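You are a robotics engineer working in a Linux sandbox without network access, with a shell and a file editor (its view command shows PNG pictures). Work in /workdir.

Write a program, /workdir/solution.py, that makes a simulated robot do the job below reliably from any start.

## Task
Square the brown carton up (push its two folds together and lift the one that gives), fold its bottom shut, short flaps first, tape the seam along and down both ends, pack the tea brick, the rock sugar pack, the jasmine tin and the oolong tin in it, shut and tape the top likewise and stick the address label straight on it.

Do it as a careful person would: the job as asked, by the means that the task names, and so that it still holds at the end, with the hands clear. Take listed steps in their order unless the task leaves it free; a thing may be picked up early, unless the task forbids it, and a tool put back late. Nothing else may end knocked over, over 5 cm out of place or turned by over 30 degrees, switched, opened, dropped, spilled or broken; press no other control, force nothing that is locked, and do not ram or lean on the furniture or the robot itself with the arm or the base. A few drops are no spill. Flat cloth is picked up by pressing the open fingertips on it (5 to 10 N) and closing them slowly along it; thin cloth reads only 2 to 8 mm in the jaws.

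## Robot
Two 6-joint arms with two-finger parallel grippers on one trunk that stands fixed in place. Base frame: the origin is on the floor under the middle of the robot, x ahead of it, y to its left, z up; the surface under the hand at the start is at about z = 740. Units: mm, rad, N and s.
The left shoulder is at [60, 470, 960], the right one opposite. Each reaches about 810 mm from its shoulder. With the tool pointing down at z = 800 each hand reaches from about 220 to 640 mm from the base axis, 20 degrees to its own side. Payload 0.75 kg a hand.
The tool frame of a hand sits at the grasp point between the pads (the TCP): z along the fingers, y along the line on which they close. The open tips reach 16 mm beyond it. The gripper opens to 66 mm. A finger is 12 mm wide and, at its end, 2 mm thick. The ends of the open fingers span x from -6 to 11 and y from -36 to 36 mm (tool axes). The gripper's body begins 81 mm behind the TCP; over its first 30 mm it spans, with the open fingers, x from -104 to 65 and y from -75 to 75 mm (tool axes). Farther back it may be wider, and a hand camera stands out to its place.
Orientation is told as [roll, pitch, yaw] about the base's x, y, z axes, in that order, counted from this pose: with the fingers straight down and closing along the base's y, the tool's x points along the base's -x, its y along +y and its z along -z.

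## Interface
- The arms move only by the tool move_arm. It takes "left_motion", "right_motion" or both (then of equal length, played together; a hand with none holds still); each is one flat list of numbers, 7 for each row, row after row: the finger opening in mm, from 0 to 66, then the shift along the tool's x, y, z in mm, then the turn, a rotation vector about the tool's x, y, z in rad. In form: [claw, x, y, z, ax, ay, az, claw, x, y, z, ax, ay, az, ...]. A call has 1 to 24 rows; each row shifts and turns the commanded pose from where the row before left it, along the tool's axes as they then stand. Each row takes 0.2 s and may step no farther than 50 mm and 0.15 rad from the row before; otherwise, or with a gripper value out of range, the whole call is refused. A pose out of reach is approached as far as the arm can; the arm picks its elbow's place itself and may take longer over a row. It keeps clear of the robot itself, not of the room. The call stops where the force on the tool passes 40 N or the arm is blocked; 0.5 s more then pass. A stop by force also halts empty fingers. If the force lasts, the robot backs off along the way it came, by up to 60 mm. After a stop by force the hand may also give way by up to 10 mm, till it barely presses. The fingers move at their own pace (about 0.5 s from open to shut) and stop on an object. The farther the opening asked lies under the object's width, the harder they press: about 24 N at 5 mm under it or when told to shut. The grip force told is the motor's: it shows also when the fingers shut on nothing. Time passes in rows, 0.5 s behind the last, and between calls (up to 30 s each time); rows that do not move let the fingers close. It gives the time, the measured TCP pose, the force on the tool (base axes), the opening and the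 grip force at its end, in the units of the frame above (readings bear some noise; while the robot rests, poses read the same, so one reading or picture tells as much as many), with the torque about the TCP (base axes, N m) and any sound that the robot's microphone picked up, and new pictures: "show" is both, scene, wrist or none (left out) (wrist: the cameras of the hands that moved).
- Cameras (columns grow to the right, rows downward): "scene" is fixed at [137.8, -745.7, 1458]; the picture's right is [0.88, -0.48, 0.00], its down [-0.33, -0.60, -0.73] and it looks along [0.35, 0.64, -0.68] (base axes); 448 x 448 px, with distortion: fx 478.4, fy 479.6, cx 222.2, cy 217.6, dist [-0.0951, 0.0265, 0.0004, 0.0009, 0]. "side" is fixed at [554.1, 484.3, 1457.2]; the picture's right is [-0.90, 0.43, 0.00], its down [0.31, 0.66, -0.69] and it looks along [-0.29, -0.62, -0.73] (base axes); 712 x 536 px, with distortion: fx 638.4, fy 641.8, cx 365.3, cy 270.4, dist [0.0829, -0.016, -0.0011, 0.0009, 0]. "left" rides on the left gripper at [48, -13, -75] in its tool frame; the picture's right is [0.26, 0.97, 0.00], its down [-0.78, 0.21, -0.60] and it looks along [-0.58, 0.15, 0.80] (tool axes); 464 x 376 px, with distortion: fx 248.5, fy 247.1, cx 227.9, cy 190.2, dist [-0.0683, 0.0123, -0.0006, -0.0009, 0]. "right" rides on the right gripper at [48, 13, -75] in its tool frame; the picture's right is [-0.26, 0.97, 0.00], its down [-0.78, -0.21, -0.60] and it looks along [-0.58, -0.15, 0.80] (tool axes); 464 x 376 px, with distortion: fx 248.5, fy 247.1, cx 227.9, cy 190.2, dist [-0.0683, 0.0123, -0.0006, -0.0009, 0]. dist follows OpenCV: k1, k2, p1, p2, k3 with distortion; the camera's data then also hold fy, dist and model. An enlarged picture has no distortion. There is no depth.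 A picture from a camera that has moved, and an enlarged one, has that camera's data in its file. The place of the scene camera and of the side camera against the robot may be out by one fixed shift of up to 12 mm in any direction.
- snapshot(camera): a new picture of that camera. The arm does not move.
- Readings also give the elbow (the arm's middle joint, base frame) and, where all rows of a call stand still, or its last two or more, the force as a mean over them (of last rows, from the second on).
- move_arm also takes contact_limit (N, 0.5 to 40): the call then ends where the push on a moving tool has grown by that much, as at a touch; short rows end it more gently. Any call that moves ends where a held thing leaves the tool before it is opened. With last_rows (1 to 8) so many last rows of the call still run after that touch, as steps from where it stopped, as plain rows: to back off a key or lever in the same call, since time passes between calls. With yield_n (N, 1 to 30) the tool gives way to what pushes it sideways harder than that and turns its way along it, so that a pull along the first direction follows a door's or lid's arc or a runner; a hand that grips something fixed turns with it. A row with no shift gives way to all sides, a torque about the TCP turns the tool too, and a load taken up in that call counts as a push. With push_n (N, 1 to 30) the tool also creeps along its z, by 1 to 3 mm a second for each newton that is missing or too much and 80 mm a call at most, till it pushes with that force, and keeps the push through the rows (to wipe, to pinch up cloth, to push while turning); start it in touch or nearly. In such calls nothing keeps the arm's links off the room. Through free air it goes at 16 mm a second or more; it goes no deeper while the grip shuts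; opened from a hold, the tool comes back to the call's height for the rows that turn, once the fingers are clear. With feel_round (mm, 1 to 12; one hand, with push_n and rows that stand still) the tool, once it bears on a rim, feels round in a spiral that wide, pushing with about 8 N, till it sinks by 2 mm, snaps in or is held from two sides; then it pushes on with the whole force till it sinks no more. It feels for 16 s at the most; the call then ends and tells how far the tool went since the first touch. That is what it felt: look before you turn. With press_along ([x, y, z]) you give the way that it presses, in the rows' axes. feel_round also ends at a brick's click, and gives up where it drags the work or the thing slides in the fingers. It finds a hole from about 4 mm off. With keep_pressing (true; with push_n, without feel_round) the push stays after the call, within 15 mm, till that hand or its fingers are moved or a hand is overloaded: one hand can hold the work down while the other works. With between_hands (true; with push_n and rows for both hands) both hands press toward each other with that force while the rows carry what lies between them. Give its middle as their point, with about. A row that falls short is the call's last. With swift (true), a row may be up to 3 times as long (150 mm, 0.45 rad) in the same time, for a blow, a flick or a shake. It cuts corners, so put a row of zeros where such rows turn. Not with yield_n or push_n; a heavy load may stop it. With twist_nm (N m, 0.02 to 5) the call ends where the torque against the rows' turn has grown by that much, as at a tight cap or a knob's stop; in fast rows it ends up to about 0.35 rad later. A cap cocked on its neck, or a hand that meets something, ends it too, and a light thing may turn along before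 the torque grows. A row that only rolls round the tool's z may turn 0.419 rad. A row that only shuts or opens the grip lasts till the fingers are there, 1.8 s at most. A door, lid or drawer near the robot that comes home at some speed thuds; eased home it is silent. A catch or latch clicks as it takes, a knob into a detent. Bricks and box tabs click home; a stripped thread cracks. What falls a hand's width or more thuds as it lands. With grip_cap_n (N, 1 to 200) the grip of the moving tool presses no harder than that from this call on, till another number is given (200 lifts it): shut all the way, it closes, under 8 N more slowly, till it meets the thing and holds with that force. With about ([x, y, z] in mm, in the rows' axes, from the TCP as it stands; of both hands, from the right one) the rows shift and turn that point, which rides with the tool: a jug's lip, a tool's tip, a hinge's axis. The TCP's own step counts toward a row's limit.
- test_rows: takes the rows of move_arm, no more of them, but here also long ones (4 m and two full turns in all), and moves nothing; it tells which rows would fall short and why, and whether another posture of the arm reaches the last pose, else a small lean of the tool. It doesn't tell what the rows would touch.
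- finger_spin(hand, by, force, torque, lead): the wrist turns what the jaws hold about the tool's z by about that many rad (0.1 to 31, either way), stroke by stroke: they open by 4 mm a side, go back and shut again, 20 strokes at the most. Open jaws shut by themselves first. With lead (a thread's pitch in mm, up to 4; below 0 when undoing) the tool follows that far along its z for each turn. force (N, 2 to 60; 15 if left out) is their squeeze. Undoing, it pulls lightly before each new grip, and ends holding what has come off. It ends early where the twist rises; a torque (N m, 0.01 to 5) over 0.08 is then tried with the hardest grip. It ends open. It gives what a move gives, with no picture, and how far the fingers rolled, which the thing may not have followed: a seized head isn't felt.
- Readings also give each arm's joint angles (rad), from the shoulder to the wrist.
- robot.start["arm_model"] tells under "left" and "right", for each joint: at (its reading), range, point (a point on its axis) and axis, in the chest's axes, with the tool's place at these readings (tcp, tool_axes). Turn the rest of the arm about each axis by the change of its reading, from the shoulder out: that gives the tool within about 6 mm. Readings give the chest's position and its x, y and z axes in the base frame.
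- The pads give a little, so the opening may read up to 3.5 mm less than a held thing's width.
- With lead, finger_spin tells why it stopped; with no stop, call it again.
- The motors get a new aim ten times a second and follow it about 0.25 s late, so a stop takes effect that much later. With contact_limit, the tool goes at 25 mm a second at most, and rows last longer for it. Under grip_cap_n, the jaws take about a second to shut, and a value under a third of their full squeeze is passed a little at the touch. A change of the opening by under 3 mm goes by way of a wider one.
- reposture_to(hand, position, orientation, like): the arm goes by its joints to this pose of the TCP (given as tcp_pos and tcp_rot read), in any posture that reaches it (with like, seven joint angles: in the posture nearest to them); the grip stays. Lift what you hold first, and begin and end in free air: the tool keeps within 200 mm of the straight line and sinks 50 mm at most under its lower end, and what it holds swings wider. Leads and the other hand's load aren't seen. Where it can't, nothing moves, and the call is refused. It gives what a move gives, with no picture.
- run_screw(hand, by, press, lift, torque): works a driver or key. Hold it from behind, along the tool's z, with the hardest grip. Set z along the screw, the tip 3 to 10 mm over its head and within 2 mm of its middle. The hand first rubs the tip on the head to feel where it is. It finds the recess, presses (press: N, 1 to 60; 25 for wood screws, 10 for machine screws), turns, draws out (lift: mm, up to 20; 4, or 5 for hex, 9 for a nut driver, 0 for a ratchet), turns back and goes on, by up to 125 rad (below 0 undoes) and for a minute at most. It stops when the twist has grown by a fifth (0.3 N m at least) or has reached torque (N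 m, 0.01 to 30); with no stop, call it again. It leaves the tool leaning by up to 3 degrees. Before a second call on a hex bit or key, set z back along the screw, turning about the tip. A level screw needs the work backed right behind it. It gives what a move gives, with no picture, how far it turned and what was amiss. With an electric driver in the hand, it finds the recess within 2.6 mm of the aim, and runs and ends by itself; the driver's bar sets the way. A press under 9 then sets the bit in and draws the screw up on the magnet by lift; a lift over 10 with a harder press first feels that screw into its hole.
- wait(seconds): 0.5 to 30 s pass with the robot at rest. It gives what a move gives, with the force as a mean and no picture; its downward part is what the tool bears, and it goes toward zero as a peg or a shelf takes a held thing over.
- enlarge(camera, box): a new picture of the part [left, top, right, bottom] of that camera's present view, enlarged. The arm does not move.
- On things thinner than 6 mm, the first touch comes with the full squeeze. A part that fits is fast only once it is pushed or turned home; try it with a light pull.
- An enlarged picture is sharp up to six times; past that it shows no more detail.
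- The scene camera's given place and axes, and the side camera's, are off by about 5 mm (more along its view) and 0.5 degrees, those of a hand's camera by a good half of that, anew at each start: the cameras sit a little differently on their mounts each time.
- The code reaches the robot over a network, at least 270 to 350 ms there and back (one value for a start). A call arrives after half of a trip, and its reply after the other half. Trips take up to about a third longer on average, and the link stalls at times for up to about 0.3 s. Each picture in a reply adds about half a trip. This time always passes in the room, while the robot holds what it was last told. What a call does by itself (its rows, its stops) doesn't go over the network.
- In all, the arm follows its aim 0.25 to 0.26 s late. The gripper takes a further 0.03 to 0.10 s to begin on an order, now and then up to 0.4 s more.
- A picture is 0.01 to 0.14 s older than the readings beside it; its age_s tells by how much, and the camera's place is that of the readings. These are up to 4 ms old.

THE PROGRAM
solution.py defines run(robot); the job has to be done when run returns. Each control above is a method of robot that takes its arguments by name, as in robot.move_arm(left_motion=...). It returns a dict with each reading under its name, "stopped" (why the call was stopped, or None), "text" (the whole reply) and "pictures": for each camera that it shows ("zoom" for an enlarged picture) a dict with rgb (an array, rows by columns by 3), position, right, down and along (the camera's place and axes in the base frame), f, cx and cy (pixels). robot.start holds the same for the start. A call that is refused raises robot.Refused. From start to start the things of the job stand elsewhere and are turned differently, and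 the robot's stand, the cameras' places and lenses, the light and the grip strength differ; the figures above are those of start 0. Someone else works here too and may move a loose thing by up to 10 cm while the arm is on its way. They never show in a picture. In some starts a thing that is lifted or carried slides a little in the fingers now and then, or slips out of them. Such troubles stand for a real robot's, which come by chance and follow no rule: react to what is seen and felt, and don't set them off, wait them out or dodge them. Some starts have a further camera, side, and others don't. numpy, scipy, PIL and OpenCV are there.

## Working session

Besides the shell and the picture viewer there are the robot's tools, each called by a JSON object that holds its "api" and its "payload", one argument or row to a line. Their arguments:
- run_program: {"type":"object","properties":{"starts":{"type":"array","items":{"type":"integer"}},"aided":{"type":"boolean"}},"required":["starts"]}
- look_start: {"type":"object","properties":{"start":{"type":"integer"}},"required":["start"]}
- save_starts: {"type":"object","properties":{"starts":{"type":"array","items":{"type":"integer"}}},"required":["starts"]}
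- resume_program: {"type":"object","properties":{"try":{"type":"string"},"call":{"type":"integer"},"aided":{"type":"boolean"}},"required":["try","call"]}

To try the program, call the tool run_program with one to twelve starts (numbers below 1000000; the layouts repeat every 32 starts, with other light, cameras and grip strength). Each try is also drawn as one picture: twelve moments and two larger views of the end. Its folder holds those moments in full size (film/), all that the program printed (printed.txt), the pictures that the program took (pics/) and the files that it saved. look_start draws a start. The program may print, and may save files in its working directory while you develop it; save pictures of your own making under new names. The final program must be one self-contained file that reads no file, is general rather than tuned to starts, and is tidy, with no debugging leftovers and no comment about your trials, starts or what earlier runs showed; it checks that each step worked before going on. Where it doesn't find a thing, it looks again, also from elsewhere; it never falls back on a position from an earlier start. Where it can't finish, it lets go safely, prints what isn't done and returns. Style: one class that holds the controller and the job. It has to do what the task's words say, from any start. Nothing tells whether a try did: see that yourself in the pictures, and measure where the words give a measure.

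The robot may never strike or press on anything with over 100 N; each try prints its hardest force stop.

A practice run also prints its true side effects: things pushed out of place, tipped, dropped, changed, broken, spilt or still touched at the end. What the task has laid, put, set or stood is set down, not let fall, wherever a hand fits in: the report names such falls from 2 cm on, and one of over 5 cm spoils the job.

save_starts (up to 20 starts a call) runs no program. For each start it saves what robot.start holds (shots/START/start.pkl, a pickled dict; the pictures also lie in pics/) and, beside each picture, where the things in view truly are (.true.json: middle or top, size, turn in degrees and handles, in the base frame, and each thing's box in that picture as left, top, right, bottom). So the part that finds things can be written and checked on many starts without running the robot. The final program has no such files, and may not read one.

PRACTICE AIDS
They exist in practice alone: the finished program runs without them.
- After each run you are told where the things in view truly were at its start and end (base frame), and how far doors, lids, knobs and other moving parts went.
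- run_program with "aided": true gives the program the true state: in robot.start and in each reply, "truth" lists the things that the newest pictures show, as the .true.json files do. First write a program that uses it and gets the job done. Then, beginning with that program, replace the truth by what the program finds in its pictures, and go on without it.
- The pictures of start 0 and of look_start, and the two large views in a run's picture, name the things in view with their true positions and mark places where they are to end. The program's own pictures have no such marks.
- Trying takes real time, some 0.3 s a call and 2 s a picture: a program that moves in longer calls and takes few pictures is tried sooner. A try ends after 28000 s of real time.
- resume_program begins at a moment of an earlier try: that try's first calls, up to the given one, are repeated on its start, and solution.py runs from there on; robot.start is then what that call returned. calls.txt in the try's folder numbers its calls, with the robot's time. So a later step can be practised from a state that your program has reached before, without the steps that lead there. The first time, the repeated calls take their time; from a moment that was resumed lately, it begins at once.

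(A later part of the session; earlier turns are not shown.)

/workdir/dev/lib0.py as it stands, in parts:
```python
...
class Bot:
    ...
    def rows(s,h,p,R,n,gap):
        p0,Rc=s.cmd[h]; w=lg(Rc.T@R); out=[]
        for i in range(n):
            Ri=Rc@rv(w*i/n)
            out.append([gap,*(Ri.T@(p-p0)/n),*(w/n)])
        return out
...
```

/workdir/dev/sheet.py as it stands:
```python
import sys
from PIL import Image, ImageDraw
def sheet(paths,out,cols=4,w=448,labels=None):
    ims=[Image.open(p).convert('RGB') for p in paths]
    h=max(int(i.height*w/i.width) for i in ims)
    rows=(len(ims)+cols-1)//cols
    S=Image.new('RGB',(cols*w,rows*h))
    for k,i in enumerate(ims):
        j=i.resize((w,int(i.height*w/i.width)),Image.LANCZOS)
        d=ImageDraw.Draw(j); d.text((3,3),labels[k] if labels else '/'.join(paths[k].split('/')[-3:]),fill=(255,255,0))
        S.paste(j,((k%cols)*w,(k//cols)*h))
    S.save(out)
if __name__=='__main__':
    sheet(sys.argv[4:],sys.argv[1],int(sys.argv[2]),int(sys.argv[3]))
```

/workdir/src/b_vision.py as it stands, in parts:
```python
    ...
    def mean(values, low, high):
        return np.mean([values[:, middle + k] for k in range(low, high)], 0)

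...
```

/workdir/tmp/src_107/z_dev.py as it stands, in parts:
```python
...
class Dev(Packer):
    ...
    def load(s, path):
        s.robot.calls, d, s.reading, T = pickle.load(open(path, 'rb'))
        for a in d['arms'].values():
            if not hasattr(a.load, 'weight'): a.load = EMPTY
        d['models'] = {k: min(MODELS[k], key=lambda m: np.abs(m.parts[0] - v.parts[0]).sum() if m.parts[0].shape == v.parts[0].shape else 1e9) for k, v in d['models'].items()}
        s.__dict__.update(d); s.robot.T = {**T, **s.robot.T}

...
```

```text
start 93: the program ran to its end; ended at 1554 s after 761 calls; force stops 0; side effects: none; picture: runs/108_start93/film.png
truly, at the start (base frame, mm): brown carton middle [358.0, -143.0, 742.0], turned -73.0 degrees; tea brick middle [596.0, -23.0, 753.0], turned -87.0 degrees; brown carton inside top [315.0, -156.0, 823.0], turned -73.0 degrees; rock sugar pack middle [435.0, 116.0, 758.0], turned -93.0 degrees; jasmine tin middle [313.0, 61.0, 760.0], turned 118.0 degrees; oolong tin middle [331.0, 201.0, 760.0], turned -8.0 degrees; address label middle [529.0, 144.0, 815.0], turned -109.0 degrees; brown carton back wall middle [405.0, -295.0, 751.0], turned to 178.0 degrees (shut 90.0, open 0.0); brown carton back top flap middle [492.0, -269.0, 751.0], turned to 0.0 degrees (shut 90.0, open 0.0); brown carton back bottom flap middle [317.0, -322.0, 751.0], turned to 0.0 degrees (shut 90.0, open 0.0); brown carton front top flap middle [445.0, -116.0, 742.0], turned to 0.0 degrees (shut 90.0, open 0.0); brown carton left wall middle [349.0, -114.0, 748.0], turned to 2.0 degrees (shut 90.0, open 0.0); brown carton left top flap middle [432.0, -88.0, 748.0], turned to 0.0 degrees (shut 90.0, open 0.0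); brown carton front bottom flap middle [270.0, -169.0, 742.0], turned to 0.0 degrees (shut 90.0, open 0.0); brown carton left bottom flap middle [265.0, -139.0, 748.0], turned to 0.0 degrees (shut 90.0, open 0.0); red tape gun middle [464.0, -538.0, 769.0], turned 17.0 degrees
truly, at the end (base frame, mm): brown carton middle [481.0, -178.0, 792.0], turned -70.0 degrees; address label middle [437.0, -181.0, 845.0], turned -159.0 degrees; brown carton back top flap middle [366.0, -220.0, 843.0], turned to 89.9 degrees (shut 90.0, open 0.0); brown carton right top flap middle [428.0, -273.0, 839.0], turned to 89.8 degrees (shut 90.0, open 0.0); brown carton back wall middle [327.0, -234.0, 792.0], turned to 90.1 degrees (shut 90.0, open 0.0); brown carton right wall middle [442.0, -311.0, 792.0], turned to 89.9 degrees (shut 90.0, open 0.0); brown carton front top flap middle [443.0, -192.0, 843.0], turned to 90.1 degrees (shut 90.0, open 0.0); brown carton left top flap middle [380.0, -139.0, 839.0], turned to 89.8 degrees (shut 90.0, open 0.0); red tape gun middle [458.0, -542.0, 769.0], turned 16.0 degrees; label feeder middle [560.0, 133.0, 777.0], turned -109.0 degrees; brown carton left wall middle [366.0, -101.0, 792.0], turned to 89.9 degrees (shut 90.0, open 0.0)
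truly, parts that move: brown carton back wall turns from 90 (shut) to 0 (open) degrees: 178 at the start, 45 to 178 on the way, 90.1 at the end; brown carton back top flap turns from 90 (shut) to 0 (open) degrees: 0 at the start, -0.9 to 90.3 on the way, 89.9 at the end; brown carton back bottom flap turns from 90 (shut) to 0 (open) degrees: 0 at the start, -2.1 to 90.3 on the way, 90 at the end; brown carton front top flap turns from 90 (shut) to 0 (open) degrees: 0 at the start, -2.6 to 90.3 on the way, 90.1 at the end; brown carton left wall turns from 90 (shut) to 0 (open) degrees: 2 at the start, 2 to 135 on the way, 89.9 at the end; brown carton left top flap turns from 90 (shut) to 0 (open) degrees: 0 at the start, 0 to 111.8 on the way, 89.8 at the end; brown carton front bottom flap turns from 90 (shut) to 0 (open) degrees: 0 at the start, -1.2 to 90.3 on the way, 90 at the end; brown carton left bottom flap turns from 90 (shut) to 0 (open) degrees: 0 at the start, 0 to 113 on the way, 89.7 at the end
The carton is packed, taped and labelled.

start 94: the program ran to its end; ended at 1529 s after 702 calls; force stops 0; side effects: none; picture: runs/108_start94/film.png
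truly, at the start (base frame, mm): brown carton middle [467.0, -63.0, 742.0], turned -123.0 degrees; tea brick middle [393.0, 191.0, 753.0], turned -149.0 degrees; brown carton inside top [430.0, -39.0, 823.0], turned -123.0 degrees; rock sugar pack middle [461.0, 289.0, 758.0], turned -24.0 degrees; jasmine tin middle [316.0, 78.0, 760.0], turned -97.0 degrees; oolong tin middle [306.0, 312.0, 760.0], turned 7.0 degrees; address label middle [600.0, 211.0, 815.0], turned -126.0 degrees; brown carton back bottom flap middle [303.0, -148.0, 751.0], turned to 0.0 degrees (shut 90.0, open 0.0); brown carton front bottom flap middle [390.0, -14.0, 742.0], turned to 0.0 degrees (shut 90.0, open 0.0); brown carton left bottom flap middle [410.0, 10.0, 748.0], turned to 0.0 degrees (shut 90.0, open 0.0); brown carton right bottom flap middle [290.0, -175.0, 745.0], turned to -0.0 degrees (shut 90.0, open 0.0); brown carton back wall middle [380.0, -197.0, 751.0], turned to 178.0 degrees (shut 90.0, open 0.0); brown carton left wall middle [483.0, -38.0, 748.0], turned to 2.0 degrees (shut 90.0, open 0.0); brown carton right wall middle [363.0, -223.0, 745.0], turned to 2.0 degrees (shut 90.0, open 0.0); brown carton back top flap middle [456.0, -247.0, 751.0], turned to 0.0 degrees (shut 90.0, open 0.0); brown carton front top flap middle [544.0, -113.0, 742.0], turned to 0.0 degrees (shut 90.0, open 0.0)
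truly, at the end (base frame, mm): brown carton middle [477.0, -184.0, 792.0], turned -71.0 degrees; address label middle [434.0, -199.0, 845.0], turned -160.0 degrees; brown carton right top flap middle [423.0, -278.0, 839.0], turned to 89.8 degrees (shut 90.0, open 0.0); brown carton back top flap middle [361.0, -224.0, 843.0], turned to 89.9 degrees (shut 90.0, open 0.0); brown carton back wall middle [322.0, -237.0, 792.0], turned to 90.0 degrees (shut 90.0, open 0.0); brown carton right wall middle [436.0, -317.0, 792.0], turned to 90.0 degrees (shut 90.0, open 0.0); brown carton front top flap middle [439.0, -198.0, 843.0], turned to 90.1 degrees (shut 90.0, open 0.0); brown carton left top flap middle [376.0, -144.0, 839.0], turned to 89.8 degrees (shut 90.0, open 0.0); brown carton left wall middle [363.0, -105.0, 792.0], turned to 90.0 degrees (shut 90.0, open 0.0); red tape gun middle [526.0, -454.0, 769.0], turned 12.0 degrees
truly, parts that move: brown carton back bottom flap turns from 90 (shut) to 0 (open) degrees: 0 at the start, -3 to 90.3 on the way, 90 at the end; brown carton front bottom flap turns from 90 (shut) to 0 (open) degrees: 0 at the start, -3.6 to 90.3 on the way, 90 at the end; brown carton left bottom flap turns from 90 (shut) to 0 (open) degrees: 0 at the start, 0 to 116 on the way, 89.7 at the end; brown carton right bottom flap turns from 90 (shut) to 0 (open) degrees: -0 at the start, -0 to 108.4 on the way, 89.7 at the end; brown carton back wall turns from 90 (shut) to 0 (open) degrees: 178 at the start, 45 to 178 on the way, 90 at the end; brown carton left wall turns from 90 (shut) to 0 (open) degrees: 2 at the start, 2 to 135 on the way, 90 at the end; brown carton right wall turns from 90 (shut) to 0 (open) degrees: 2 at the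 start, 2 to 95.9 on the way, 90 at the end; brown carton back top flap turns from 90 (shut) to 0 (open) degrees: 0 at the start, 0 to 90.3 on the way, 89.9 at the end
Once more, as the rock sugar pack has been moved.
The carton is packed, taped and labelled.

start 67: the program ran to its end; ended at 1643 s after 777 calls; force stops 0; side effects: none; picture: runs/108_start67/film.png
truly, at the start (base frame, mm): brown carton middle [470.0, -90.0, 742.0], turned -90.0 degrees; tea brick middle [472.0, 83.0, 753.0], turned -73.0 degrees; brown carton inside top [425.0, -90.0, 823.0], turned -90.0 degrees; rock sugar pack middle [514.0, 300.0, 758.0], turned 166.0 degrees; jasmine tin middle [347.0, 98.0, 760.0], turned -3.0 degrees; oolong tin middle [474.0, 212.0, 760.0], turned 18.0 degrees; address label middle [652.0, 158.0, 815.0], turned -117.0 degrees; brown carton left bottom flap middle [383.0, -60.0, 748.0], turned to 0.0 degrees (shut 90.0, open 0.0); brown carton front bottom flap middle [379.0, -90.0, 742.0], turned to 0.0 degrees (shut 90.0, open 0.0); brown carton left wall middle [470.0, -60.0, 748.0], turned to 2.0 degrees (shut 90.0, open 0.0); brown carton back bottom flap middle [379.0, -250.0, 751.0], turned to 0.0 degrees (shut 90.0, open 0.0); brown carton back wall middle [470.0, -250.0, 751.0], turned to 178.0 degrees (shut 90.0, open 0.0); brown carton left top flap middle [557.0, -60.0, 748.0], turned to 0.0 degrees (shut 90.0, open 0.0); brown carton front top flap middle [561.0, -90.0, 742.0], turned to 0.0 degrees (shut 90.0, open 0.0)
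truly, at the end (base frame, mm): brown carton middle [484.0, -180.0, 792.0], turned -70.0 degrees; address label middle [444.0, -195.0, 845.0], turned -160.0 degrees; brown carton back top flap middle [368.0, -223.0, 843.0], turned to 90.0 degrees (shut 90.0, open 0.0); brown carton right top flap middle [431.0, -276.0, 839.0], turned to 89.9 degrees (shut 90.0, open 0.0); brown carton back wall middle [330.0, -237.0, 792.0], turned to 90.4 degrees (shut 90.0, open 0.0); brown carton right wall middle [445.0, -314.0, 792.0], turned to 89.6 degrees (shut 90.0, open 0.0); brown carton front top flap middle [445.0, -194.0, 843.0], turned to 90.2 degrees (shut 90.0, open 0.0); brown carton left top flap middle [383.0, -142.0, 839.0], turned to 89.9 degrees (shut 90.0, open 0.0); brown carton left wall middle [369.0, -103.0, 792.0], turned to 89.6 degrees (shut 90.0, open 0.0); red tape gun middle [552.0, -490.0, 769.0], turned 34.0 degrees
truly, parts that move: brown carton left bottom flap turns from 90 (shut) to 0 (open) degrees: 0 at the start, 0 to 117.1 on the way, 89.7 at the end; brown carton front bottom flap turns from 90 (shut) to 0 (open) degrees: 0 at the start, -0.1 to 90.3 on the way, 90 at the end; brown carton left wall turns from 90 (shut) to 0 (open) degrees: 2 at the start, 2 to 135 on the way, 89.6 at the end; brown carton back bottom flap turns from 90 (shut) to 0 (open) degrees: 0 at the start, -2 to 90.3 on the way, 90 at the end; brown carton back wall turns from 90 (shut) to 0 (open) degrees: 178 at the start, 45 to 178 on the way, 90.4 at the end; brown carton left top flap turns from 90 (shut) to 0 (open) degrees: 0 at the start, 0 to 118.3 on the way, 89.9 at the end; brown carton front top flap turns from 90 (shut) to 0 (open) degrees: 0 at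 the start, -2.1 to 90.3 on the way, 90.2 at the end; brown carton right wall turns from 90 (shut) to 0 (open) degrees: 2 at the start, 2 to 96.1 on the way, 89.6 at the end
Once more, as the tea brick was missed.
Once more, as the tape broke off.
The carton is packed, taped and labelled.

start 69: the program ran to its end; ended at 1510 s after 681 calls; force stops 0; side effects: none; picture: runs/108_start69/film.png
truly, at the start (base frame, mm): brown carton middle [463.0, -113.0, 742.0], turned -91.0 degrees; tea brick middle [404.0, 112.0, 753.0], turned 110.0 degrees; brown carton inside top [418.0, -113.0, 823.0], turned -91.0 degrees; rock sugar pack middle [493.0, 223.0, 758.0], turned -88.0 degrees; jasmine tin middle [306.0, 56.0, 760.0], turned 52.0 degrees; oolong tin middle [340.0, 227.0, 760.0], turned 83.0 degrees; address label middle [585.0, 110.0, 815.0], turned -83.0 degrees; brown carton left bottom flap middle [376.0, -82.0, 748.0], turned to 0.0 degrees (shut 90.0, open 0.0); brown carton front bottom flap middle [372.0, -112.0, 742.0], turned to 0.0 degrees (shut 90.0, open 0.0); brown carton left wall middle [463.0, -83.0, 748.0], turned to 2.0 degrees (shut 90.0, open 0.0); brown carton back bottom flap middle [370.0, -272.0, 751.0], turned to 0.0 degrees (shut 90.0, open 0.0); brown carton left top flap middle [551.0, -84.0, 748.0], turned to 0.0 degrees (shut 90.0, open 0.0); brown carton back wall middle [462.0, -273.0, 751.0], turned to 178.0 degrees (shut 90.0, open 0.0); brown carton right bottom flap middle [374.0, -302.0, 745.0], turned to -0.0 degrees (shut 90.0, open 0.0); brown carton front top flap middle [554.0, -114.0, 742.0], turned to 0.0 degrees (shut 90.0, open 0.0); brown carton right wall middle [461.0, -303.0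, 745.0], turned to 2.0 degrees (shut 90.0, open 0.0)
truly, at the end (base frame, mm): brown carton middle [482.0, -180.0, 792.0], turned -70.0 degrees; address label middle [441.0, -197.0, 845.0], turned -160.0 degrees; brown carton back top flap middle [367.0, -221.0, 843.0], turned to 89.9 degrees (shut 90.0, open 0.0); brown carton right top flap middle [429.0, -274.0, 839.0], turned to 89.9 degrees (shut 90.0, open 0.0); brown carton back wall middle [328.0, -235.0, 792.0], turned to 90.1 degrees (shut 90.0, open 0.0); brown carton right wall middle [443.0, -313.0, 792.0], turned to 89.9 degrees (shut 90.0, open 0.0); brown carton front top flap middle [444.0, -194.0, 843.0], turned to 90.2 degrees (shut 90.0, open 0.0); brown carton left top flap middle [381.0, -140.0, 839.0], turned to 89.9 degrees (shut 90.0, open 0.0); brown carton left wall middle [367.0, -102.0, 792.0], turned to 89.9 degrees (shut 90.0, open 0.0); red tape gun middle [535.0, -506.0, 769.0], turned 26.0 degrees; label feeder middle [618.0, 114.0, 777.0], turned -83.0 degrees
truly, parts that move: brown carton left bottom flap turns from 90 (shut) to 0 (open) degrees: 0 at the start, 0 to 116.9 on the way, 89.7 at the end; brown carton front bottom flap turns from 90 (shut) to 0 (open) degrees: 0 at the start, -0.7 to 90.3 on the way, 90 at the end; brown carton left wall turns from 90 (shut) to 0 (open) degrees: 2 at the start, 2 to 135 on the way, 89.9 at the end; brown carton back bottom flap turns from 90 (shut) to 0 (open) degrees: 0 at the start, -3.7 to 90.3 on the way, 90 at the end; brown carton left top flap turns from 90 (shut) to 0 (open) degrees: 0 at the start, 0 to 120.3 on the way, 89.9 at the end; brown carton back wall turns from 90 (shut) to 0 (open) degrees: 178 at the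 start, 45 to 178 on the way, 90.1 at the end; brown carton right bottom flap turns from 90 (shut) to 0 (open) degrees: -0 at the start, -0 to 104.5 on the way, 89.7 at the end; brown carton front top flap turns from 90 (shut) to 0 (open) degrees: 0 at the start, -2.3 to 90.3 on the way, 90.2 at the end
The carton is packed, taped and labelled.

start 71: the program ran to its end; ended at 1549 s after 756 calls; force stops 0; side effects: none; picture: runs/108_start71/film.png
truly, at the start (base frame, mm): brown carton middle [420.0, -190.0, 742.0], turned -90.0 degrees; tea brick middle [449.0, 41.0, 753.0], turned 155.0 degrees; brown carton inside top [375.0, -190.0, 823.0], turned -90.0 degrees; rock sugar pack middle [527.0, 179.0, 758.0], turned -177.0 degrees; jasmine tin middle [410.0, 151.0, 760.0], turned 84.0 degrees; oolong tin middle [618.0, -65.0, 760.0], turned -180.0 degrees; address label middle [583.0, 60.0, 815.0], turned -90.0 degrees; brown carton left bottom flap middle [333.0, -160.0, 748.0], turned to 0.0 degrees (shut 90.0, open 0.0); brown carton front bottom flap middle [329.0, -190.0, 742.0], turned to 0.0 degrees (shut 90.0, open 0.0); brown carton back bottom flap middle [329.0, -350.0, 751.0], turned to 0.0 degrees (shut 90.0, open 0.0); brown carton left wall middle [420.0, -160.0, 748.0], turned to 2.0 degrees (shut 90.0, open 0.0); brown carton back wall middle [420.0, -350.0, 751.0], turned to 178.0 degrees (shut 90.0, open 0.0); brown carton right bottom flap middle [333.0, -380.0, 745.0], turned to -0.0 degrees (shut 90.0, open 0.0); brown carton right wall middle [420.0, -380.0, 745.0], turned to 2.0 degrees (shut 90.0, open 0.0); brown carton left top flap middle [507.0, -160.0, 748.0], turned to 0.0 degrees (shut 90.0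, open 0.0); brown carton front top flap middle [511.0, -190.0, 742.0], turned to 0.0 degrees (shut 90.0, open 0.0)
truly, at the end (base frame, mm): brown carton middle [475.0, -178.0, 792.0], turned -69.0 degrees; address label middle [429.0, -196.0, 845.0], turned -160.0 degrees; brown carton back top flap middle [360.0, -222.0, 843.0], turned to 89.9 degrees (shut 90.0, open 0.0); brown carton right top flap middle [423.0, -274.0, 839.0], turned to 90.0 degrees (shut 90.0, open 0.0); brown carton back wall middle [322.0, -236.0, 792.0], turned to 90.0 degrees (shut 90.0, open 0.0); brown carton right wall middle [438.0, -312.0, 792.0], turned to 90.0 degrees (shut 90.0, open 0.0); brown carton front top flap middle [437.0, -193.0, 843.0], turned to 90.3 degrees (shut 90.0, open 0.0); brown carton left top flap middle [373.0, -141.0, 839.0], turned to 90.0 degrees (shut 90.0, open 0.0); brown carton left wall middle [358.0, -103.0, 792.0], turned to 90.0 degrees (shut 90.0, open 0.0); red tape gun middle [449.0, -595.0, 769.0], turned 10.0 degrees
truly, parts that move: brown carton left bottom flap turns from 90 (shut) to 0 (open) degrees: 0 at the start, 0 to 115.6 on the way, 89.7 at the end; brown carton front bottom flap turns from 90 (shut) to 0 (open) degrees: 0 at the start, -0.6 to 90.3 on the way, 90 at the end; brown carton back bottom flap turns from 90 (shut) to 0 (open) degrees: 0 at the start, -3.3 to 90.3 on the way, 90 at the end; brown carton left wall turns from 90 (shut) to 0 (open) degrees: 2 at the start, 2 to 135 on the way, 90 at the end; brown carton back wall turns from 90 (shut) to 0 (open) degrees: 178 at the start, 45 to 178 on the way, 90 at the end; brown carton right bottom flap turns from 90 (shut) to 0 (open) degrees: -0 at the start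, -0 to 106.7 on the way, 89.7 at the end; brown carton right wall turns from 90 (shut) to 0 (open) degrees: 2 at the start, 2 to 135 on the way, 90 at the end; brown carton left top flap turns from 90 (shut) to 0 (open) degrees: 0 at the start, 0 to 115.4 on the way, 90 at the end
Once more, as the tea brick has been moved.
Once more, as the arm stopped: left hand out of reach, approached as far as the arm can: row 2 (row 2: the arm would meet the robot's body; short by 5.0 mm and 0.0 rad).
The carton is packed, taped and labelled.

start 73: the program ran to its end; ended at 1469 s after 709 calls; force stops 0; side effects: none; picture: runs/108_start73/film.png
truly, at the start (base frame, mm): brown carton middle [501.0, -147.0, 742.0], turned -89.0 degrees; tea brick middle [439.0, 146.0, 753.0], turned 173.0 degrees; brown carton inside top [457.0, -148.0, 823.0], turned -89.0 degrees; rock sugar pack middle [330.0, 125.0, 758.0], turned 40.0 degrees; jasmine tin middle [383.0, 19.0, 760.0], turned -51.0 degrees; oolong tin middle [582.0, 240.0, 760.0], turned 167.0 degrees; address label middle [620.0, 72.0, 815.0], turned -78.0 degrees; brown carton left bottom flap middle [413.0, -119.0, 748.0], turned to 0.0 degrees (shut 90.0, open 0.0); brown carton front bottom flap middle [410.0, -149.0, 742.0], turned to 0.0 degrees (shut 90.0, open 0.0); brown carton left wall middle [501.0, -117.0, 748.0], turned to 2.0 degrees (shut 90.0, open 0.0); brown carton back bottom flap middle [413.0, -309.0, 751.0], turned to 0.0 degrees (shut 90.0, open 0.0); brown carton right bottom flap middle [418.0, -339.0, 745.0], turned to -0.0 degrees (shut 90.0, open 0.0); brown carton back wall middle [505.0, -307.0, 751.0], turned to 178.0 degrees (shut 90.0, open 0.0);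 brown carton left top flap middle [588.0, -115.0, 748.0], turned to 0.0 degrees (shut 90.0, open 0.0); brown carton right wall middle [505.0, -337.0, 745.0], turned to 2.0 degrees (shut 90.0, open 0.0); brown carton front top flap middle [593.0, -145.0, 742.0], turned to 0.0 degrees (shut 90.0, open 0.0)
truly, at the end (base frame, mm): brown carton middle [479.0, -186.0, 792.0], turned -69.0 degrees; address label middle [438.0, -201.0, 845.0], turned -159.0 degrees; brown carton back top flap middle [365.0, -230.0, 843.0], turned to 89.9 degrees (shut 90.0, open 0.0); brown carton right top flap middle [428.0, -281.0, 839.0], turned to 90.0 degrees (shut 90.0, open 0.0); brown carton back wall middle [327.0, -244.0, 792.0], turned to 90.1 degrees (shut 90.0, open 0.0); brown carton right wall middle [443.0, -319.0, 792.0], turned to 89.9 degrees (shut 90.0, open 0.0); brown carton front top flap middle [441.0, -200.0, 843.0], turned to 90.3 degrees (shut 90.0, open 0.0); brown carton left top flap middle [378.0, -148.0, 839.0], turned to 90.0 degrees (shut 90.0, open 0.0); brown carton left wall middle [363.0, -110.0, 792.0], turned to 89.9 degrees (shut 90.0, open 0.0); red tape gun middle [483.0, -588.0, 769.0], turned 16.0 degrees
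truly, parts that move: brown carton left bottom flap turns from 90 (shut) to 0 (open) degrees: 0 at the start, 0 to 114.4 on the way, 89.7 at the end; brown carton front bottom flap turns from 90 (shut) to 0 (open) degrees: 0 at the start, -0.1 to 90.3 on the way, 90 at the end; brown carton left wall turns from 90 (shut) to 0 (open) degrees: 2 at the start, 2 to 135 on the way, 89.9 at the end; brown carton back bottom flap turns from 90 (shut) to 0 (open) degrees: 0 at the start, -2.6 to 90.3 on the way, 90 at the end; brown carton right bottom flap turns from 90 (shut) to 0 (open) degrees: -0 at the start, -0 to 107.7 on the way, 89.7 at the end; brown carton back wall turns from 90 (shut) to 0 (open) degrees: 178 at the start, 45 to 178 on the way, 90.1 at the end; brown carton left top flap turns from 90 (shut) to 0 (open) degrees: 0 at the start, 0 to 118.9 on the way, 90 at the end; brown carton right wall turns from 90 (shut) to 0 (open) degrees: 2 at the start, 2 to 135 on the way, 89.9 at the end
Once more, as the right hand is held up.
The carton is packed, taped and labelled.

start 92: the program ran to its end; ended at 1497 s after 719 calls; force stops 0; side effects: none; picture: runs/108_start92/film.png
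truly, at the start (base frame, mm): brown carton middle [505.0, -112.0, 742.0], turned -109.0 degrees; tea brick middle [488.0, 78.0, 753.0], turned -73.0 degrees; brown carton inside top [463.0, -97.0, 823.0], turned -109.0 degrees; rock sugar pack middle [425.0, 253.0, 758.0], turned -55.0 degrees; jasmine tin middle [282.0, 130.0, 760.0], turned 154.0 degrees; oolong tin middle [373.0, 143.0, 760.0], turned -59.0 degrees; address label middle [619.0, 153.0, 815.0], turned -120.0 degrees; brown carton back bottom flap middle [367.0, -234.0, 751.0], turned to 0.0 degrees (shut 90.0, open 0.0); brown carton front bottom flap middle [419.0, -82.0, 742.0], turned to 0.0 degrees (shut 90.0, open 0.0); brown carton right bottom flap middle [361.0, -263.0, 745.0], turned to -0.0 degrees (shut 90.0, open 0.0); brown carton left bottom flap middle [432.0, -55.0, 748.0], turned to 0.0 degrees (shut 90.0, open 0.0); brown carton back wall middle [454.0, -263.0, 751.0], turned to 178.0 degrees (shut 90.0, open 0.0); brown carton right wall middle [444.0, -292.0, 745.0], turned to 2.0 degrees (shut 90.0, open 0.0); brown carton left wall middle [515.0, -83.0, 748.0], turned to 2.0 degrees (shut 90.0, open 0.0); brown carton back top flap middle [540.0, -293.0, 751.0], turned to 0.0 degrees (shut 90.0, open 0.0); brown carton front top flap middle [592.0, -142.0, 742.0], turned to 0.0 degrees (shut 90.0, open 0.0)
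truly, at the end (base frame, mm): brown carton middle [483.0, -181.0, 792.0], turned -70.0 degrees; address label middle [443.0, -194.0, 845.0], turned -159.0 degrees; brown carton back top flap middle [367.0, -224.0, 843.0], turned to 89.9 degrees (shut 90.0, open 0.0); brown carton right top flap middle [431.0, -276.0, 839.0], turned to 90.0 degrees (shut 90.0, open 0.0); brown carton back wall middle [329.0, -238.0, 792.0], turned to 90.1 degrees (shut 90.0, open 0.0); brown carton right wall middle [445.0, -315.0, 792.0], turned to 89.9 degrees (shut 90.0, open 0.0); brown carton front top flap middle [444.0, -195.0, 843.0], turned to 90.3 degrees (shut 90.0, open 0.0); brown carton left top flap middle [381.0, -143.0, 839.0], turned to 90.0 degrees (shut 90.0, open 0.0); red tape gun middle [482.0, -507.0, 769.0], turned 31.0 degrees; brown carton left wall middle [367.0, -105.0, 792.0], turned to 89.9 degrees (shut 90.0, open 0.0)
truly, parts that move: brown carton back bottom flap turns from 90 (shut) to 0 (open) degrees: 0 at the start, -2.5 to 90.3 on the way, 90 at the end; brown carton front bottom flap turns from 90 (shut) to 0 (open) degrees: 0 at the start, 0 to 90.3 on the way, 90 at the end; brown carton right bottom flap turns from 90 (shut) to 0 (open) degrees: -0 at the start, -0 to 107.7 on the way, 89.7 at the end; brown carton left bottom flap turns from 90 (shut) to 0 (open) degrees: 0 at the start, 0 to 117 on the way, 89.7 at the end; brown carton back wall turns from 90 (shut) to 0 (open) degrees: 178 at the start, 45 to 178 on the way, 90.1 at the end; brown carton right wall turns from 90 (shut) to 0 (open) degrees: 2 at the start, 2 to 135 on the way, 89.9 at the end; brown carton left wall turns from 90 (shut) to 0 (open) degrees: 2 at the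 start, 2 to 135 on the way, 89.9 at the end; brown carton back top flap turns from 90 (shut) to 0 (open) degrees: 0 at the start, 0 to 90.3 on the way, 89.9 at the end
Once more, as the tape does not take on the wall.
Once more, as the rock sugar pack has been moved.
The carton is packed, taped and labelled.

start 65: the program ran to its end; ended at 1694 s after 808 calls; force stops 1, the hardest at 47 N; side effects: none; picture: runs/108_start65/film.png
truly, at the start (base frame, mm): brown carton middle [474.0, -174.0, 742.0], turned -78.0 degrees; tea brick middle [422.0, 230.0, 753.0], turned -153.0 degrees; brown carton inside top [431.0, -184.0, 823.0], turned -78.0 degrees; rock sugar pack middle [436.0, 127.0, 758.0], turned 81.0 degrees; jasmine tin middle [324.0, 6.0, 760.0], turned 132.0 degrees; oolong tin middle [342.0, 131.0, 760.0], turned -93.0 degrees; address label middle [539.0, 207.0, 815.0], turned -60.0 degrees; brown carton left bottom flap middle [382.0, -163.0, 748.0], turned to 0.0 degrees (shut 90.0, open 0.0); brown carton front bottom flap middle [385.0, -193.0, 742.0], turned to 0.0 degrees (shut 90.0, open 0.0); brown carton left wall middle [468.0, -145.0, 748.0], turned to 2.0 degrees (shut 90.0, open 0.0); brown carton back bottom flap middle [419.0, -350.0, 751.0], turned to 0.0 degrees (shut 90.0, open 0.0); brown carton right bottom flap middle [429.0, -378.0, 745.0], turned to -0.0 degrees (shut 90.0, open 0.0); brown carton left top flap middle [553.0, -126.0, 748.0], turned to 0.0 degrees (shut 90.0, open 0.0); brown carton back wall middle [508.0, -330.0, 751.0], turned to 178.0 degrees (shut 90.0, open 0.0); brown carton front top flap middle [564.0, -155.0, 742.0], turned to 0.0 degrees (shut 90.0, open 0.0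); label feeder middle [568.0, 223.0, 777.0], turned -60.0 degrees
truly, at the end (base frame, mm): brown carton middle [473.0, -174.0, 792.0], turned -71.0 degrees; address label middle [433.0, -187.0, 845.0], turned -160.0 degrees; brown carton right top flap middle [419.0, -268.0, 839.0], turned to 90.0 degrees (shut 90.0, open 0.0); brown carton back top flap middle [357.0, -214.0, 843.0], turned to 90.0 degrees (shut 90.0, open 0.0); brown carton back wall middle [318.0, -228.0, 792.0], turned to 90.0 degrees (shut 90.0, open 0.0); brown carton right wall middle [432.0, -307.0, 792.0], turned to 90.0 degrees (shut 90.0, open 0.0); brown carton front top flap middle [435.0, -188.0, 843.0], turned to 90.3 degrees (shut 90.0, open 0.0); brown carton left top flap middle [372.0, -134.0, 839.0], turned to 90.0 degrees (shut 90.0, open 0.0); red tape gun middle [444.0, -534.0, 769.0], turned 5.0 degrees; brown carton left wall middle [359.0, -95.0, 792.0], turned to 90.0 degrees (shut 90.0, open 0.0); label feeder middle [568.0, 223.0, 777.0], turned -60.0 degrees
truly, parts that move: brown carton left bottom flap turns from 90 (shut) to 0 (open) degrees: 0 at the start, 0 to 111.9 on the way, 89.7 at the end; brown carton front bottom flap turns from 90 (shut) to 0 (open) degrees: 0 at the start, 0 to 90.3 on the way, 90 at the end; brown carton left wall turns from 90 (shut) to 0 (open) degrees: 2 at the start, 2 to 135 on the way, 90 at the end; brown carton back bottom flap turns from 90 (shut) to 0 (open) degrees: 0 at the start, -1.2 to 90.3 on the way, 90 at the end; brown carton right bottom flap turns from 90 (shut) to 0 (open) degrees: -0 at the start, -0 to 106 on the way, 89.7 at the end; brown carton left top flap turns from 90 (shut) to 0 (open) degrees: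 0 at the start, 0 to 113.3 on the way, 90 at the end; brown carton back wall turns from 90 (shut) to 0 (open) degrees: 178 at the start, 45 to 178 on the way, 90 at the end; brown carton front top flap turns from 90 (shut) to 0 (open) degrees: 0 at the start, -2.1 to 90.3 on the way, 90.3 at the end
Once more, as the arm stopped: stopped in row 11 (right hand): the force on the tool passed its limit at 47 N (the readings are from after the stop); the commanded pose is now the measured one.
Once more, as the tape broke off.
Once more, as the tape gun is not in the hand.
The carton is packed, taped and labelled.

start 86: the program ran to its end; ended at 1526 s after 690 calls; force stops 0; side effects: none; picture: runs/108_start86/film.png
truly, at the start (base frame, mm): brown carton middle [329.0, -190.0, 742.0], turned -9.0 degrees; tea brick middle [380.0, 277.0, 753.0], turned -147.0 degrees; brown carton inside top [322.0, -234.0, 823.0], turned -9.0 degrees; rock sugar pack middle [387.0, 172.0, 758.0], turned 82.0 degrees; jasmine tin middle [384.0, 66.0, 760.0], turned 44.0 degrees; oolong tin middle [537.0, 33.0, 760.0], turned -167.0 degrees; address label middle [514.0, 261.0, 815.0], turned -89.0 degrees; brown carton left top flap middle [313.0, -99.0, 748.0], turned to 0.0 degrees (shut 90.0, open 0.0); brown carton left wall middle [299.0, -185.0, 748.0], turned to 2.0 degrees (shut 90.0, open 0.0); brown carton front top flap middle [344.0, -100.0, 742.0], turned to 0.0 degrees (shut 90.0, open 0.0); brown carton left bottom flap middle [285.0, -272.0, 748.0], turned to 0.0 degrees (shut 90.0, open 0.0); brown carton front bottom flap middle [315.0, -280.0, 742.0], turned to 0.0 degrees (shut 90.0, open 0.0); brown carton back top flap middle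 [502.0, -126.0, 751.0], turned to 0.0 degrees (shut 90.0, open 0.0); brown carton back wall middle [487.0, -216.0, 751.0], turned to 178.0 degrees (shut 90.0, open 0.0); label feeder middle [547.0, 262.0, 777.0], turned -89.0 degrees; brown carton right top flap middle [531.0, -134.0, 745.0], turned to -0.0 degrees (shut 90.0, open 0.0)
truly, at the end (base frame, mm): brown carton middle [479.0, -177.0, 792.0], turned -70.0 degrees; address label middle [439.0, -193.0, 845.0], turned -160.0 degrees; brown carton back top flap middle [363.0, -220.0, 843.0], turned to 89.9 degrees (shut 90.0, open 0.0); brown carton right top flap middle [427.0, -272.0, 839.0], turned to 90.0 degrees (shut 90.0, open 0.0); brown carton back wall middle [325.0, -234.0, 792.0], turned to 90.1 degrees (shut 90.0, open 0.0); brown carton right wall middle [441.0, -310.0, 792.0], turned to 89.9 degrees (shut 90.0, open 0.0); brown carton front top flap middle [441.0, -191.0, 843.0], turned to 90.2 degrees (shut 90.0, open 0.0); brown carton left top flap middle [377.0, -139.0, 839.0], turned to 90.0 degrees (shut 90.0, open 0.0); red tape gun middle [481.0, -498.0, 769.0], turned -5.0 degrees; brown carton left wall middle [363.0, -101.0, 792.0], turned to 89.9 degrees (shut 90.0, open 0.0); label feeder middle [547.0, 262.0, 777.0], turned -89.0 degrees
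truly, parts that move: brown carton left top flap turns from 90 (shut) to 0 (open) degrees: 0 at the start, 0 to 117.8 on the way, 90 at the end; brown carton left wall turns from 90 (shut) to 0 (open) degrees: 2 at the start, 2 to 135 on the way, 89.9 at the end; brown carton front top flap turns from 90 (shut) to 0 (open) degrees: 0 at the start, -2.1 to 90.3 on the way, 90.2 at the end; brown carton left bottom flap turns from 90 (shut) to 0 (open) degrees: 0 at the start, 0 to 112.6 on the way, 89.7 at the end; brown carton front bottom flap turns from 90 (shut) to 0 (open) degrees: 0 at the start, -0.1 to 90.3 on the way, 90 at the end; brown carton back top flap turns from 90 (shut) to 0 (open) degrees: 0 at the start, -0.7 to 90.3 on the way, 89.9 at the end; brown carton back wall turns from 90 (shut) to 0 (open) degrees: 178 at the start, 45 to 178 on the way, 90.1 at the end; brown carton right top flap turns from 90 (shut) to 0 (open) degrees: -0 at the start, -0 to 103 on the way, 90 at the end
The carton is packed, taped and labelled.
```

View /workdir/runs/108_start91/film.png

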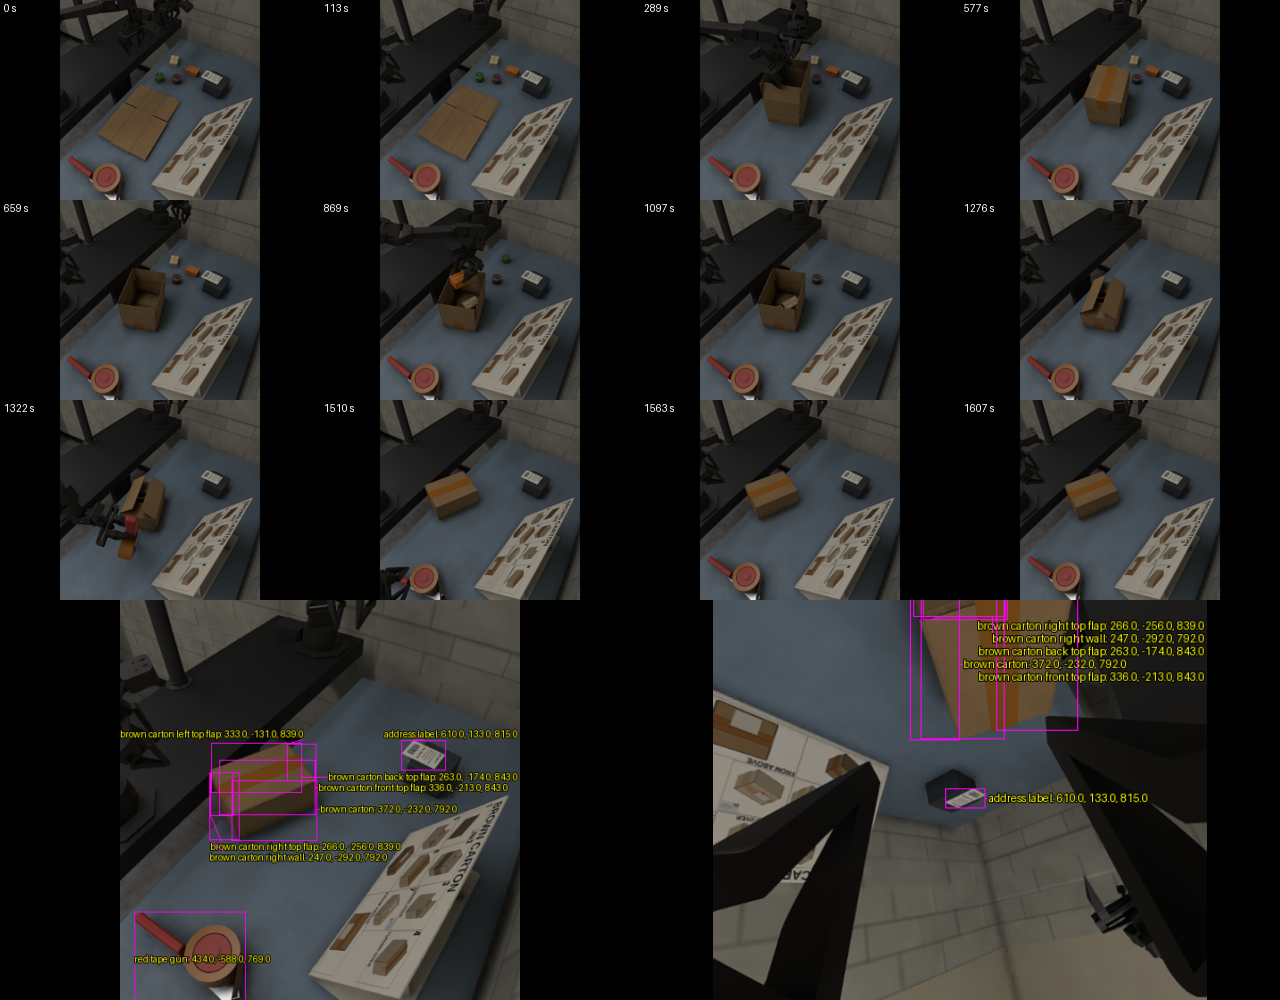

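```bash
cd /workdir; ls runs/108_start91; head -c 600 runs/108_start91/calls.txt; echo; wc runs/108_start91/calls.txt; tail -130 runs/108_start91/calls.txt | cut -c1-110 | awk '{printf "%s | ", $0} NR%2==0{print ""}' | cut -c1-230 | head -5; ls runs/108_start91/pics | grep png | tail -60 | tr '\n' ' '
```

```text
calls.txt
film
film.png
pics
printed.txt
solution.py
1 0.9 s reposture_to
2 2.0 s reposture_to
3 6.2 s move_arm
4 9.4 s move_arm
5 9.7 s snapshot
6 10.5 s snapshot
7 11.0 s snapshot
8 11.4 s snapshot
9 17.9 s move_arm
10 22.9 s move_arm
11 25.7 s move_arm
12 30.2 s move_arm
13 32.6 s move_arm
14 38.6 s move_arm
15 42.2 s move_arm
16 45.0 s move_arm
17 50.5 s move_arm
18 53.7 s move_arm
19 59.5 s move_arm
20 60.9 s move_arm
21 64.5 s move_arm
22 69.1 s move_arm
23 75.1 s move_arm
24 76.3 s move_arm
25 81.4 s move_arm
26 84.2 s move_arm
27 90.2 s move_arm
28 95.9 s move_arm
29 96.9 s move_arm
30 99.8 s move_arm
31 104.0 s move_arm
32 106.7 s move_
  772  3088 16452 runs/108_start91/calls.txt
643 1351.4 s move_arm | 644 1354.0 s move_arm | 
645 1356.3 s move_arm | 646 1359.0 s move_arm | 
647 1362.2 s move_arm | 648 1363.3 s move_arm | 
649 1364.3 s move_arm | 650 1365.5 s move_arm | 
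651 1367.4 s move_arm | 652 1369.6 s move_arm | 
644_scene.png 645_side.png 646_left.png 647_right.png 648_scene.png 649_side.png 650_scene.png 651_side.png 652_right.png 657_right.png 658_scene.png 659_side.png 663_right.png 667_right.png 669_left.png 670_scene.png 671_side.png 706_right.png 708_right.png 710_right.png 714_right.png 716_right.png 720_right.png 722_right.png 726_right.png 731_scene.png 732_side.png 733_right.png 734_scene.png 735_side.png 736_right.png 737_right.png 753_scene.png 754_side.png 755_right.png 756_scene.png 757_side.png 758_right.png 761_right.png 762_scene.png 763_side.png 772_scene.png 773_side.png 774_right.png 777_left.png 778_right.png 779_scene.png 780_side.png 786_left.png 787_right.png 788_scene.png 789_side.png 795_left.png 796_right.png 797_scene.png 798_side.png 804_left.png 805_right.png 806_scene.png 807_side.png 
```

```bash
cd /workdir; P=runs/108_start91/pics; python3 dev/sheet.py tmp/o.png 5 320 $P/667_right.png $P/670_scene.png $P/706_right.png $P/708_right.png $P/710_right.png $P/714_right.png $P/716_right.png $P/720_right.png $P/722_right.png $P/726_right.png $P/731_scene.png $P/732_side.png $P/733_right.png $P/736_right.png $P/753_scene.png; sed -n 655,712p runs/108_start91/calls.txt | tr '\n' '|'
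```

```text
655 1376.3 s move_arm|656 1382.0 s move_arm|657 1383.0 s move_arm|658 1386.1 s move_arm|659 1387.3 s move_arm|660 1389.4 s move_arm|661 1390.6 s move_arm|662 1392.1 s move_arm|663 1397.6 s move_arm|664 1399.4 s move_arm|665 1401.0 s move_arm|666 1401.3 s snapshot|667 1406.2 s move_arm|668 1406.5 s snapshot|669 1409.0 s move_arm|670 1409.3 s snapshot|671 1411.2 s reposture_to|672 1413.5 s move_arm|673 1414.5 s reposture_to|674 1414.8 s snapshot|675 1416.8 s move_arm|676 1417.1 s snapshot|677 1419.1 s reposture_to|678 1421.4 s move_arm|679 1422.5 s reposture_to|680 1422.9 s snapshot|681 1424.9 s move_arm|682 1425.2 s snapshot|683 1426.9 s reposture_to|684 1429.2 s move_arm|685 1430.2 s reposture_to|686 1430.5 s snapshot|687 1432.5 s move_arm|688 1433.5 s reposture_to|689 1434.6 s reposture_to|690 1438.6 s move_arm|691 1438.9 s snapshot|692 1439.4 s snapshot|693 1443.9 s move_arm|694 1449.6 s snapshot|695 1450.1 s snapshot|696 1455.8 s move_arm|697 1463.8 s move_arm|698 1473.6 s move_arm|699 1477.4 s move_arm|700 1479.4 s reposture_to|701 1484.8 s move_arm|702 1485.9 s move_arm|703 1487.1 s move_arm|704 1488.5 s move_arm|705 1489.5 s move_arm|706 1490.6 s move_arm|707 1491.8 s move_arm|708 1493.5 s move_arm|709 1499.2 s move_arm|710 1504.8 s move_arm|711 1506.7 s move_arm|712 1510.1 s move_arm|
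```

View /workdir/tmp/o.png

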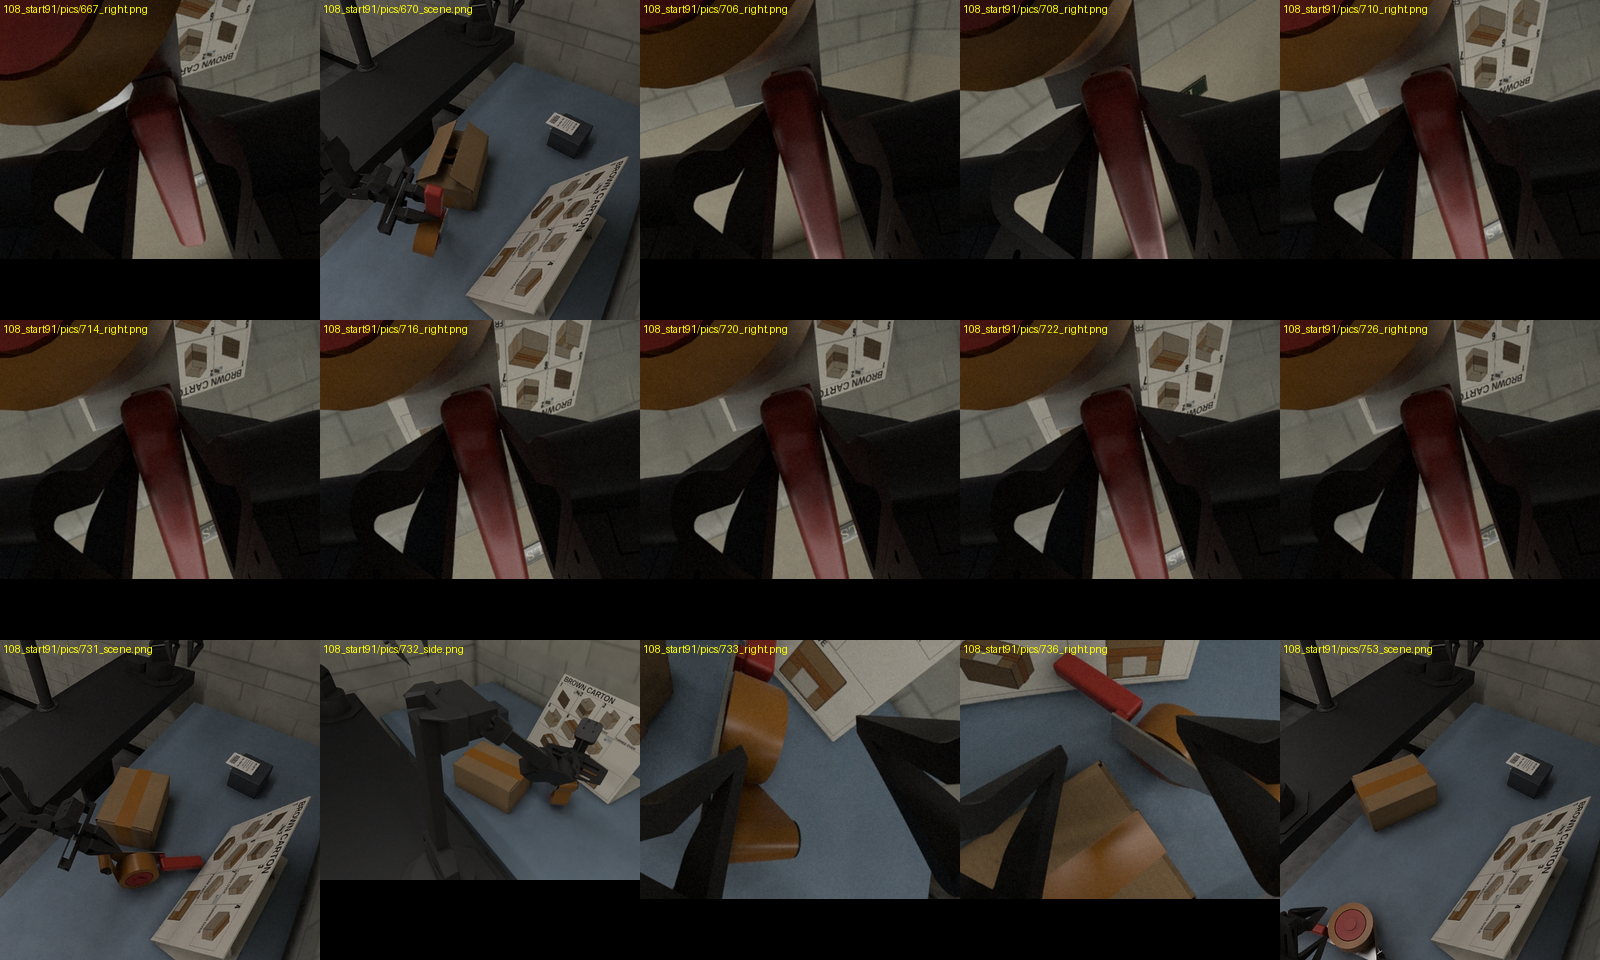

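```bash
cd /workdir; ls runs/108_start88/film; cat > dev/ends.py <<'E'
"""contact sheets for a batch: look into the packed carton, last label look, and the end"""
import sys, glob, json, numpy as np, cv2, os
run = sys.argv[1]; rows = []
for d in sorted(glob.glob(f'runs/{run}_start*')):
    pics = sorted(glob.glob(d + '/pics/*_right.png'), key=lambda p: int(os.path.basename(p).split('_')[0]))
    info = [(p, json.load(open(p[:-3] + 'json'))) for p in pics if os.path.exists(p[:-3] + 'json')]
    def down(j):
        pos, al = np.array(j['position']), np.array(j['along'])
        return al[2] < -0.85 and np.linalg.norm(pos[:2] - (400, -205)) < 75 and pos[2] > 1050
    inside = [p for p, j in info[len(info) // 2:-2] if down(j)]
    scenes = sorted(glob.glob(d + '/pics/*_scene.png'), key=lambda p: int(os.path.basename(p).split('_')[0]))
    cells = []
    for p in (inside[-1] if inside else pics[0], pics[-1], scenes[-1]):
        im = cv2.imread(p); im = cv2.resize(im, (262, 212), interpolation=cv2.INTER_AREA)
        im = np.clip(im * (100 / im.mean()), 0, 255).astype(np.uint8)
        cv2.putText(im, d.split('start')[1] + ' ' + os.path.basename(p)[:-4], (3, 12), 0, 0.42, (0, 255, 255)); cells.append(im)
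    rows.append(np.hstack(cells))
if len(rows) % 2: rows.append(rows[0] * 0)
cv2.imwrite('tmp/o.png', np.vstack([np.hstack(rows[k:k + 2]) for k in range(0, len(rows), 2)]))
E
python3 dev/ends.py 108
```

```text
00_0s.png
01_124s.png
02_345s.png
03_620s.png
04_754s.png
05_982s.png
06_1290s.png
07_1358s.png
08_1543s.png
09_1626s.png
10_1796s.png
11_1908s.png
```

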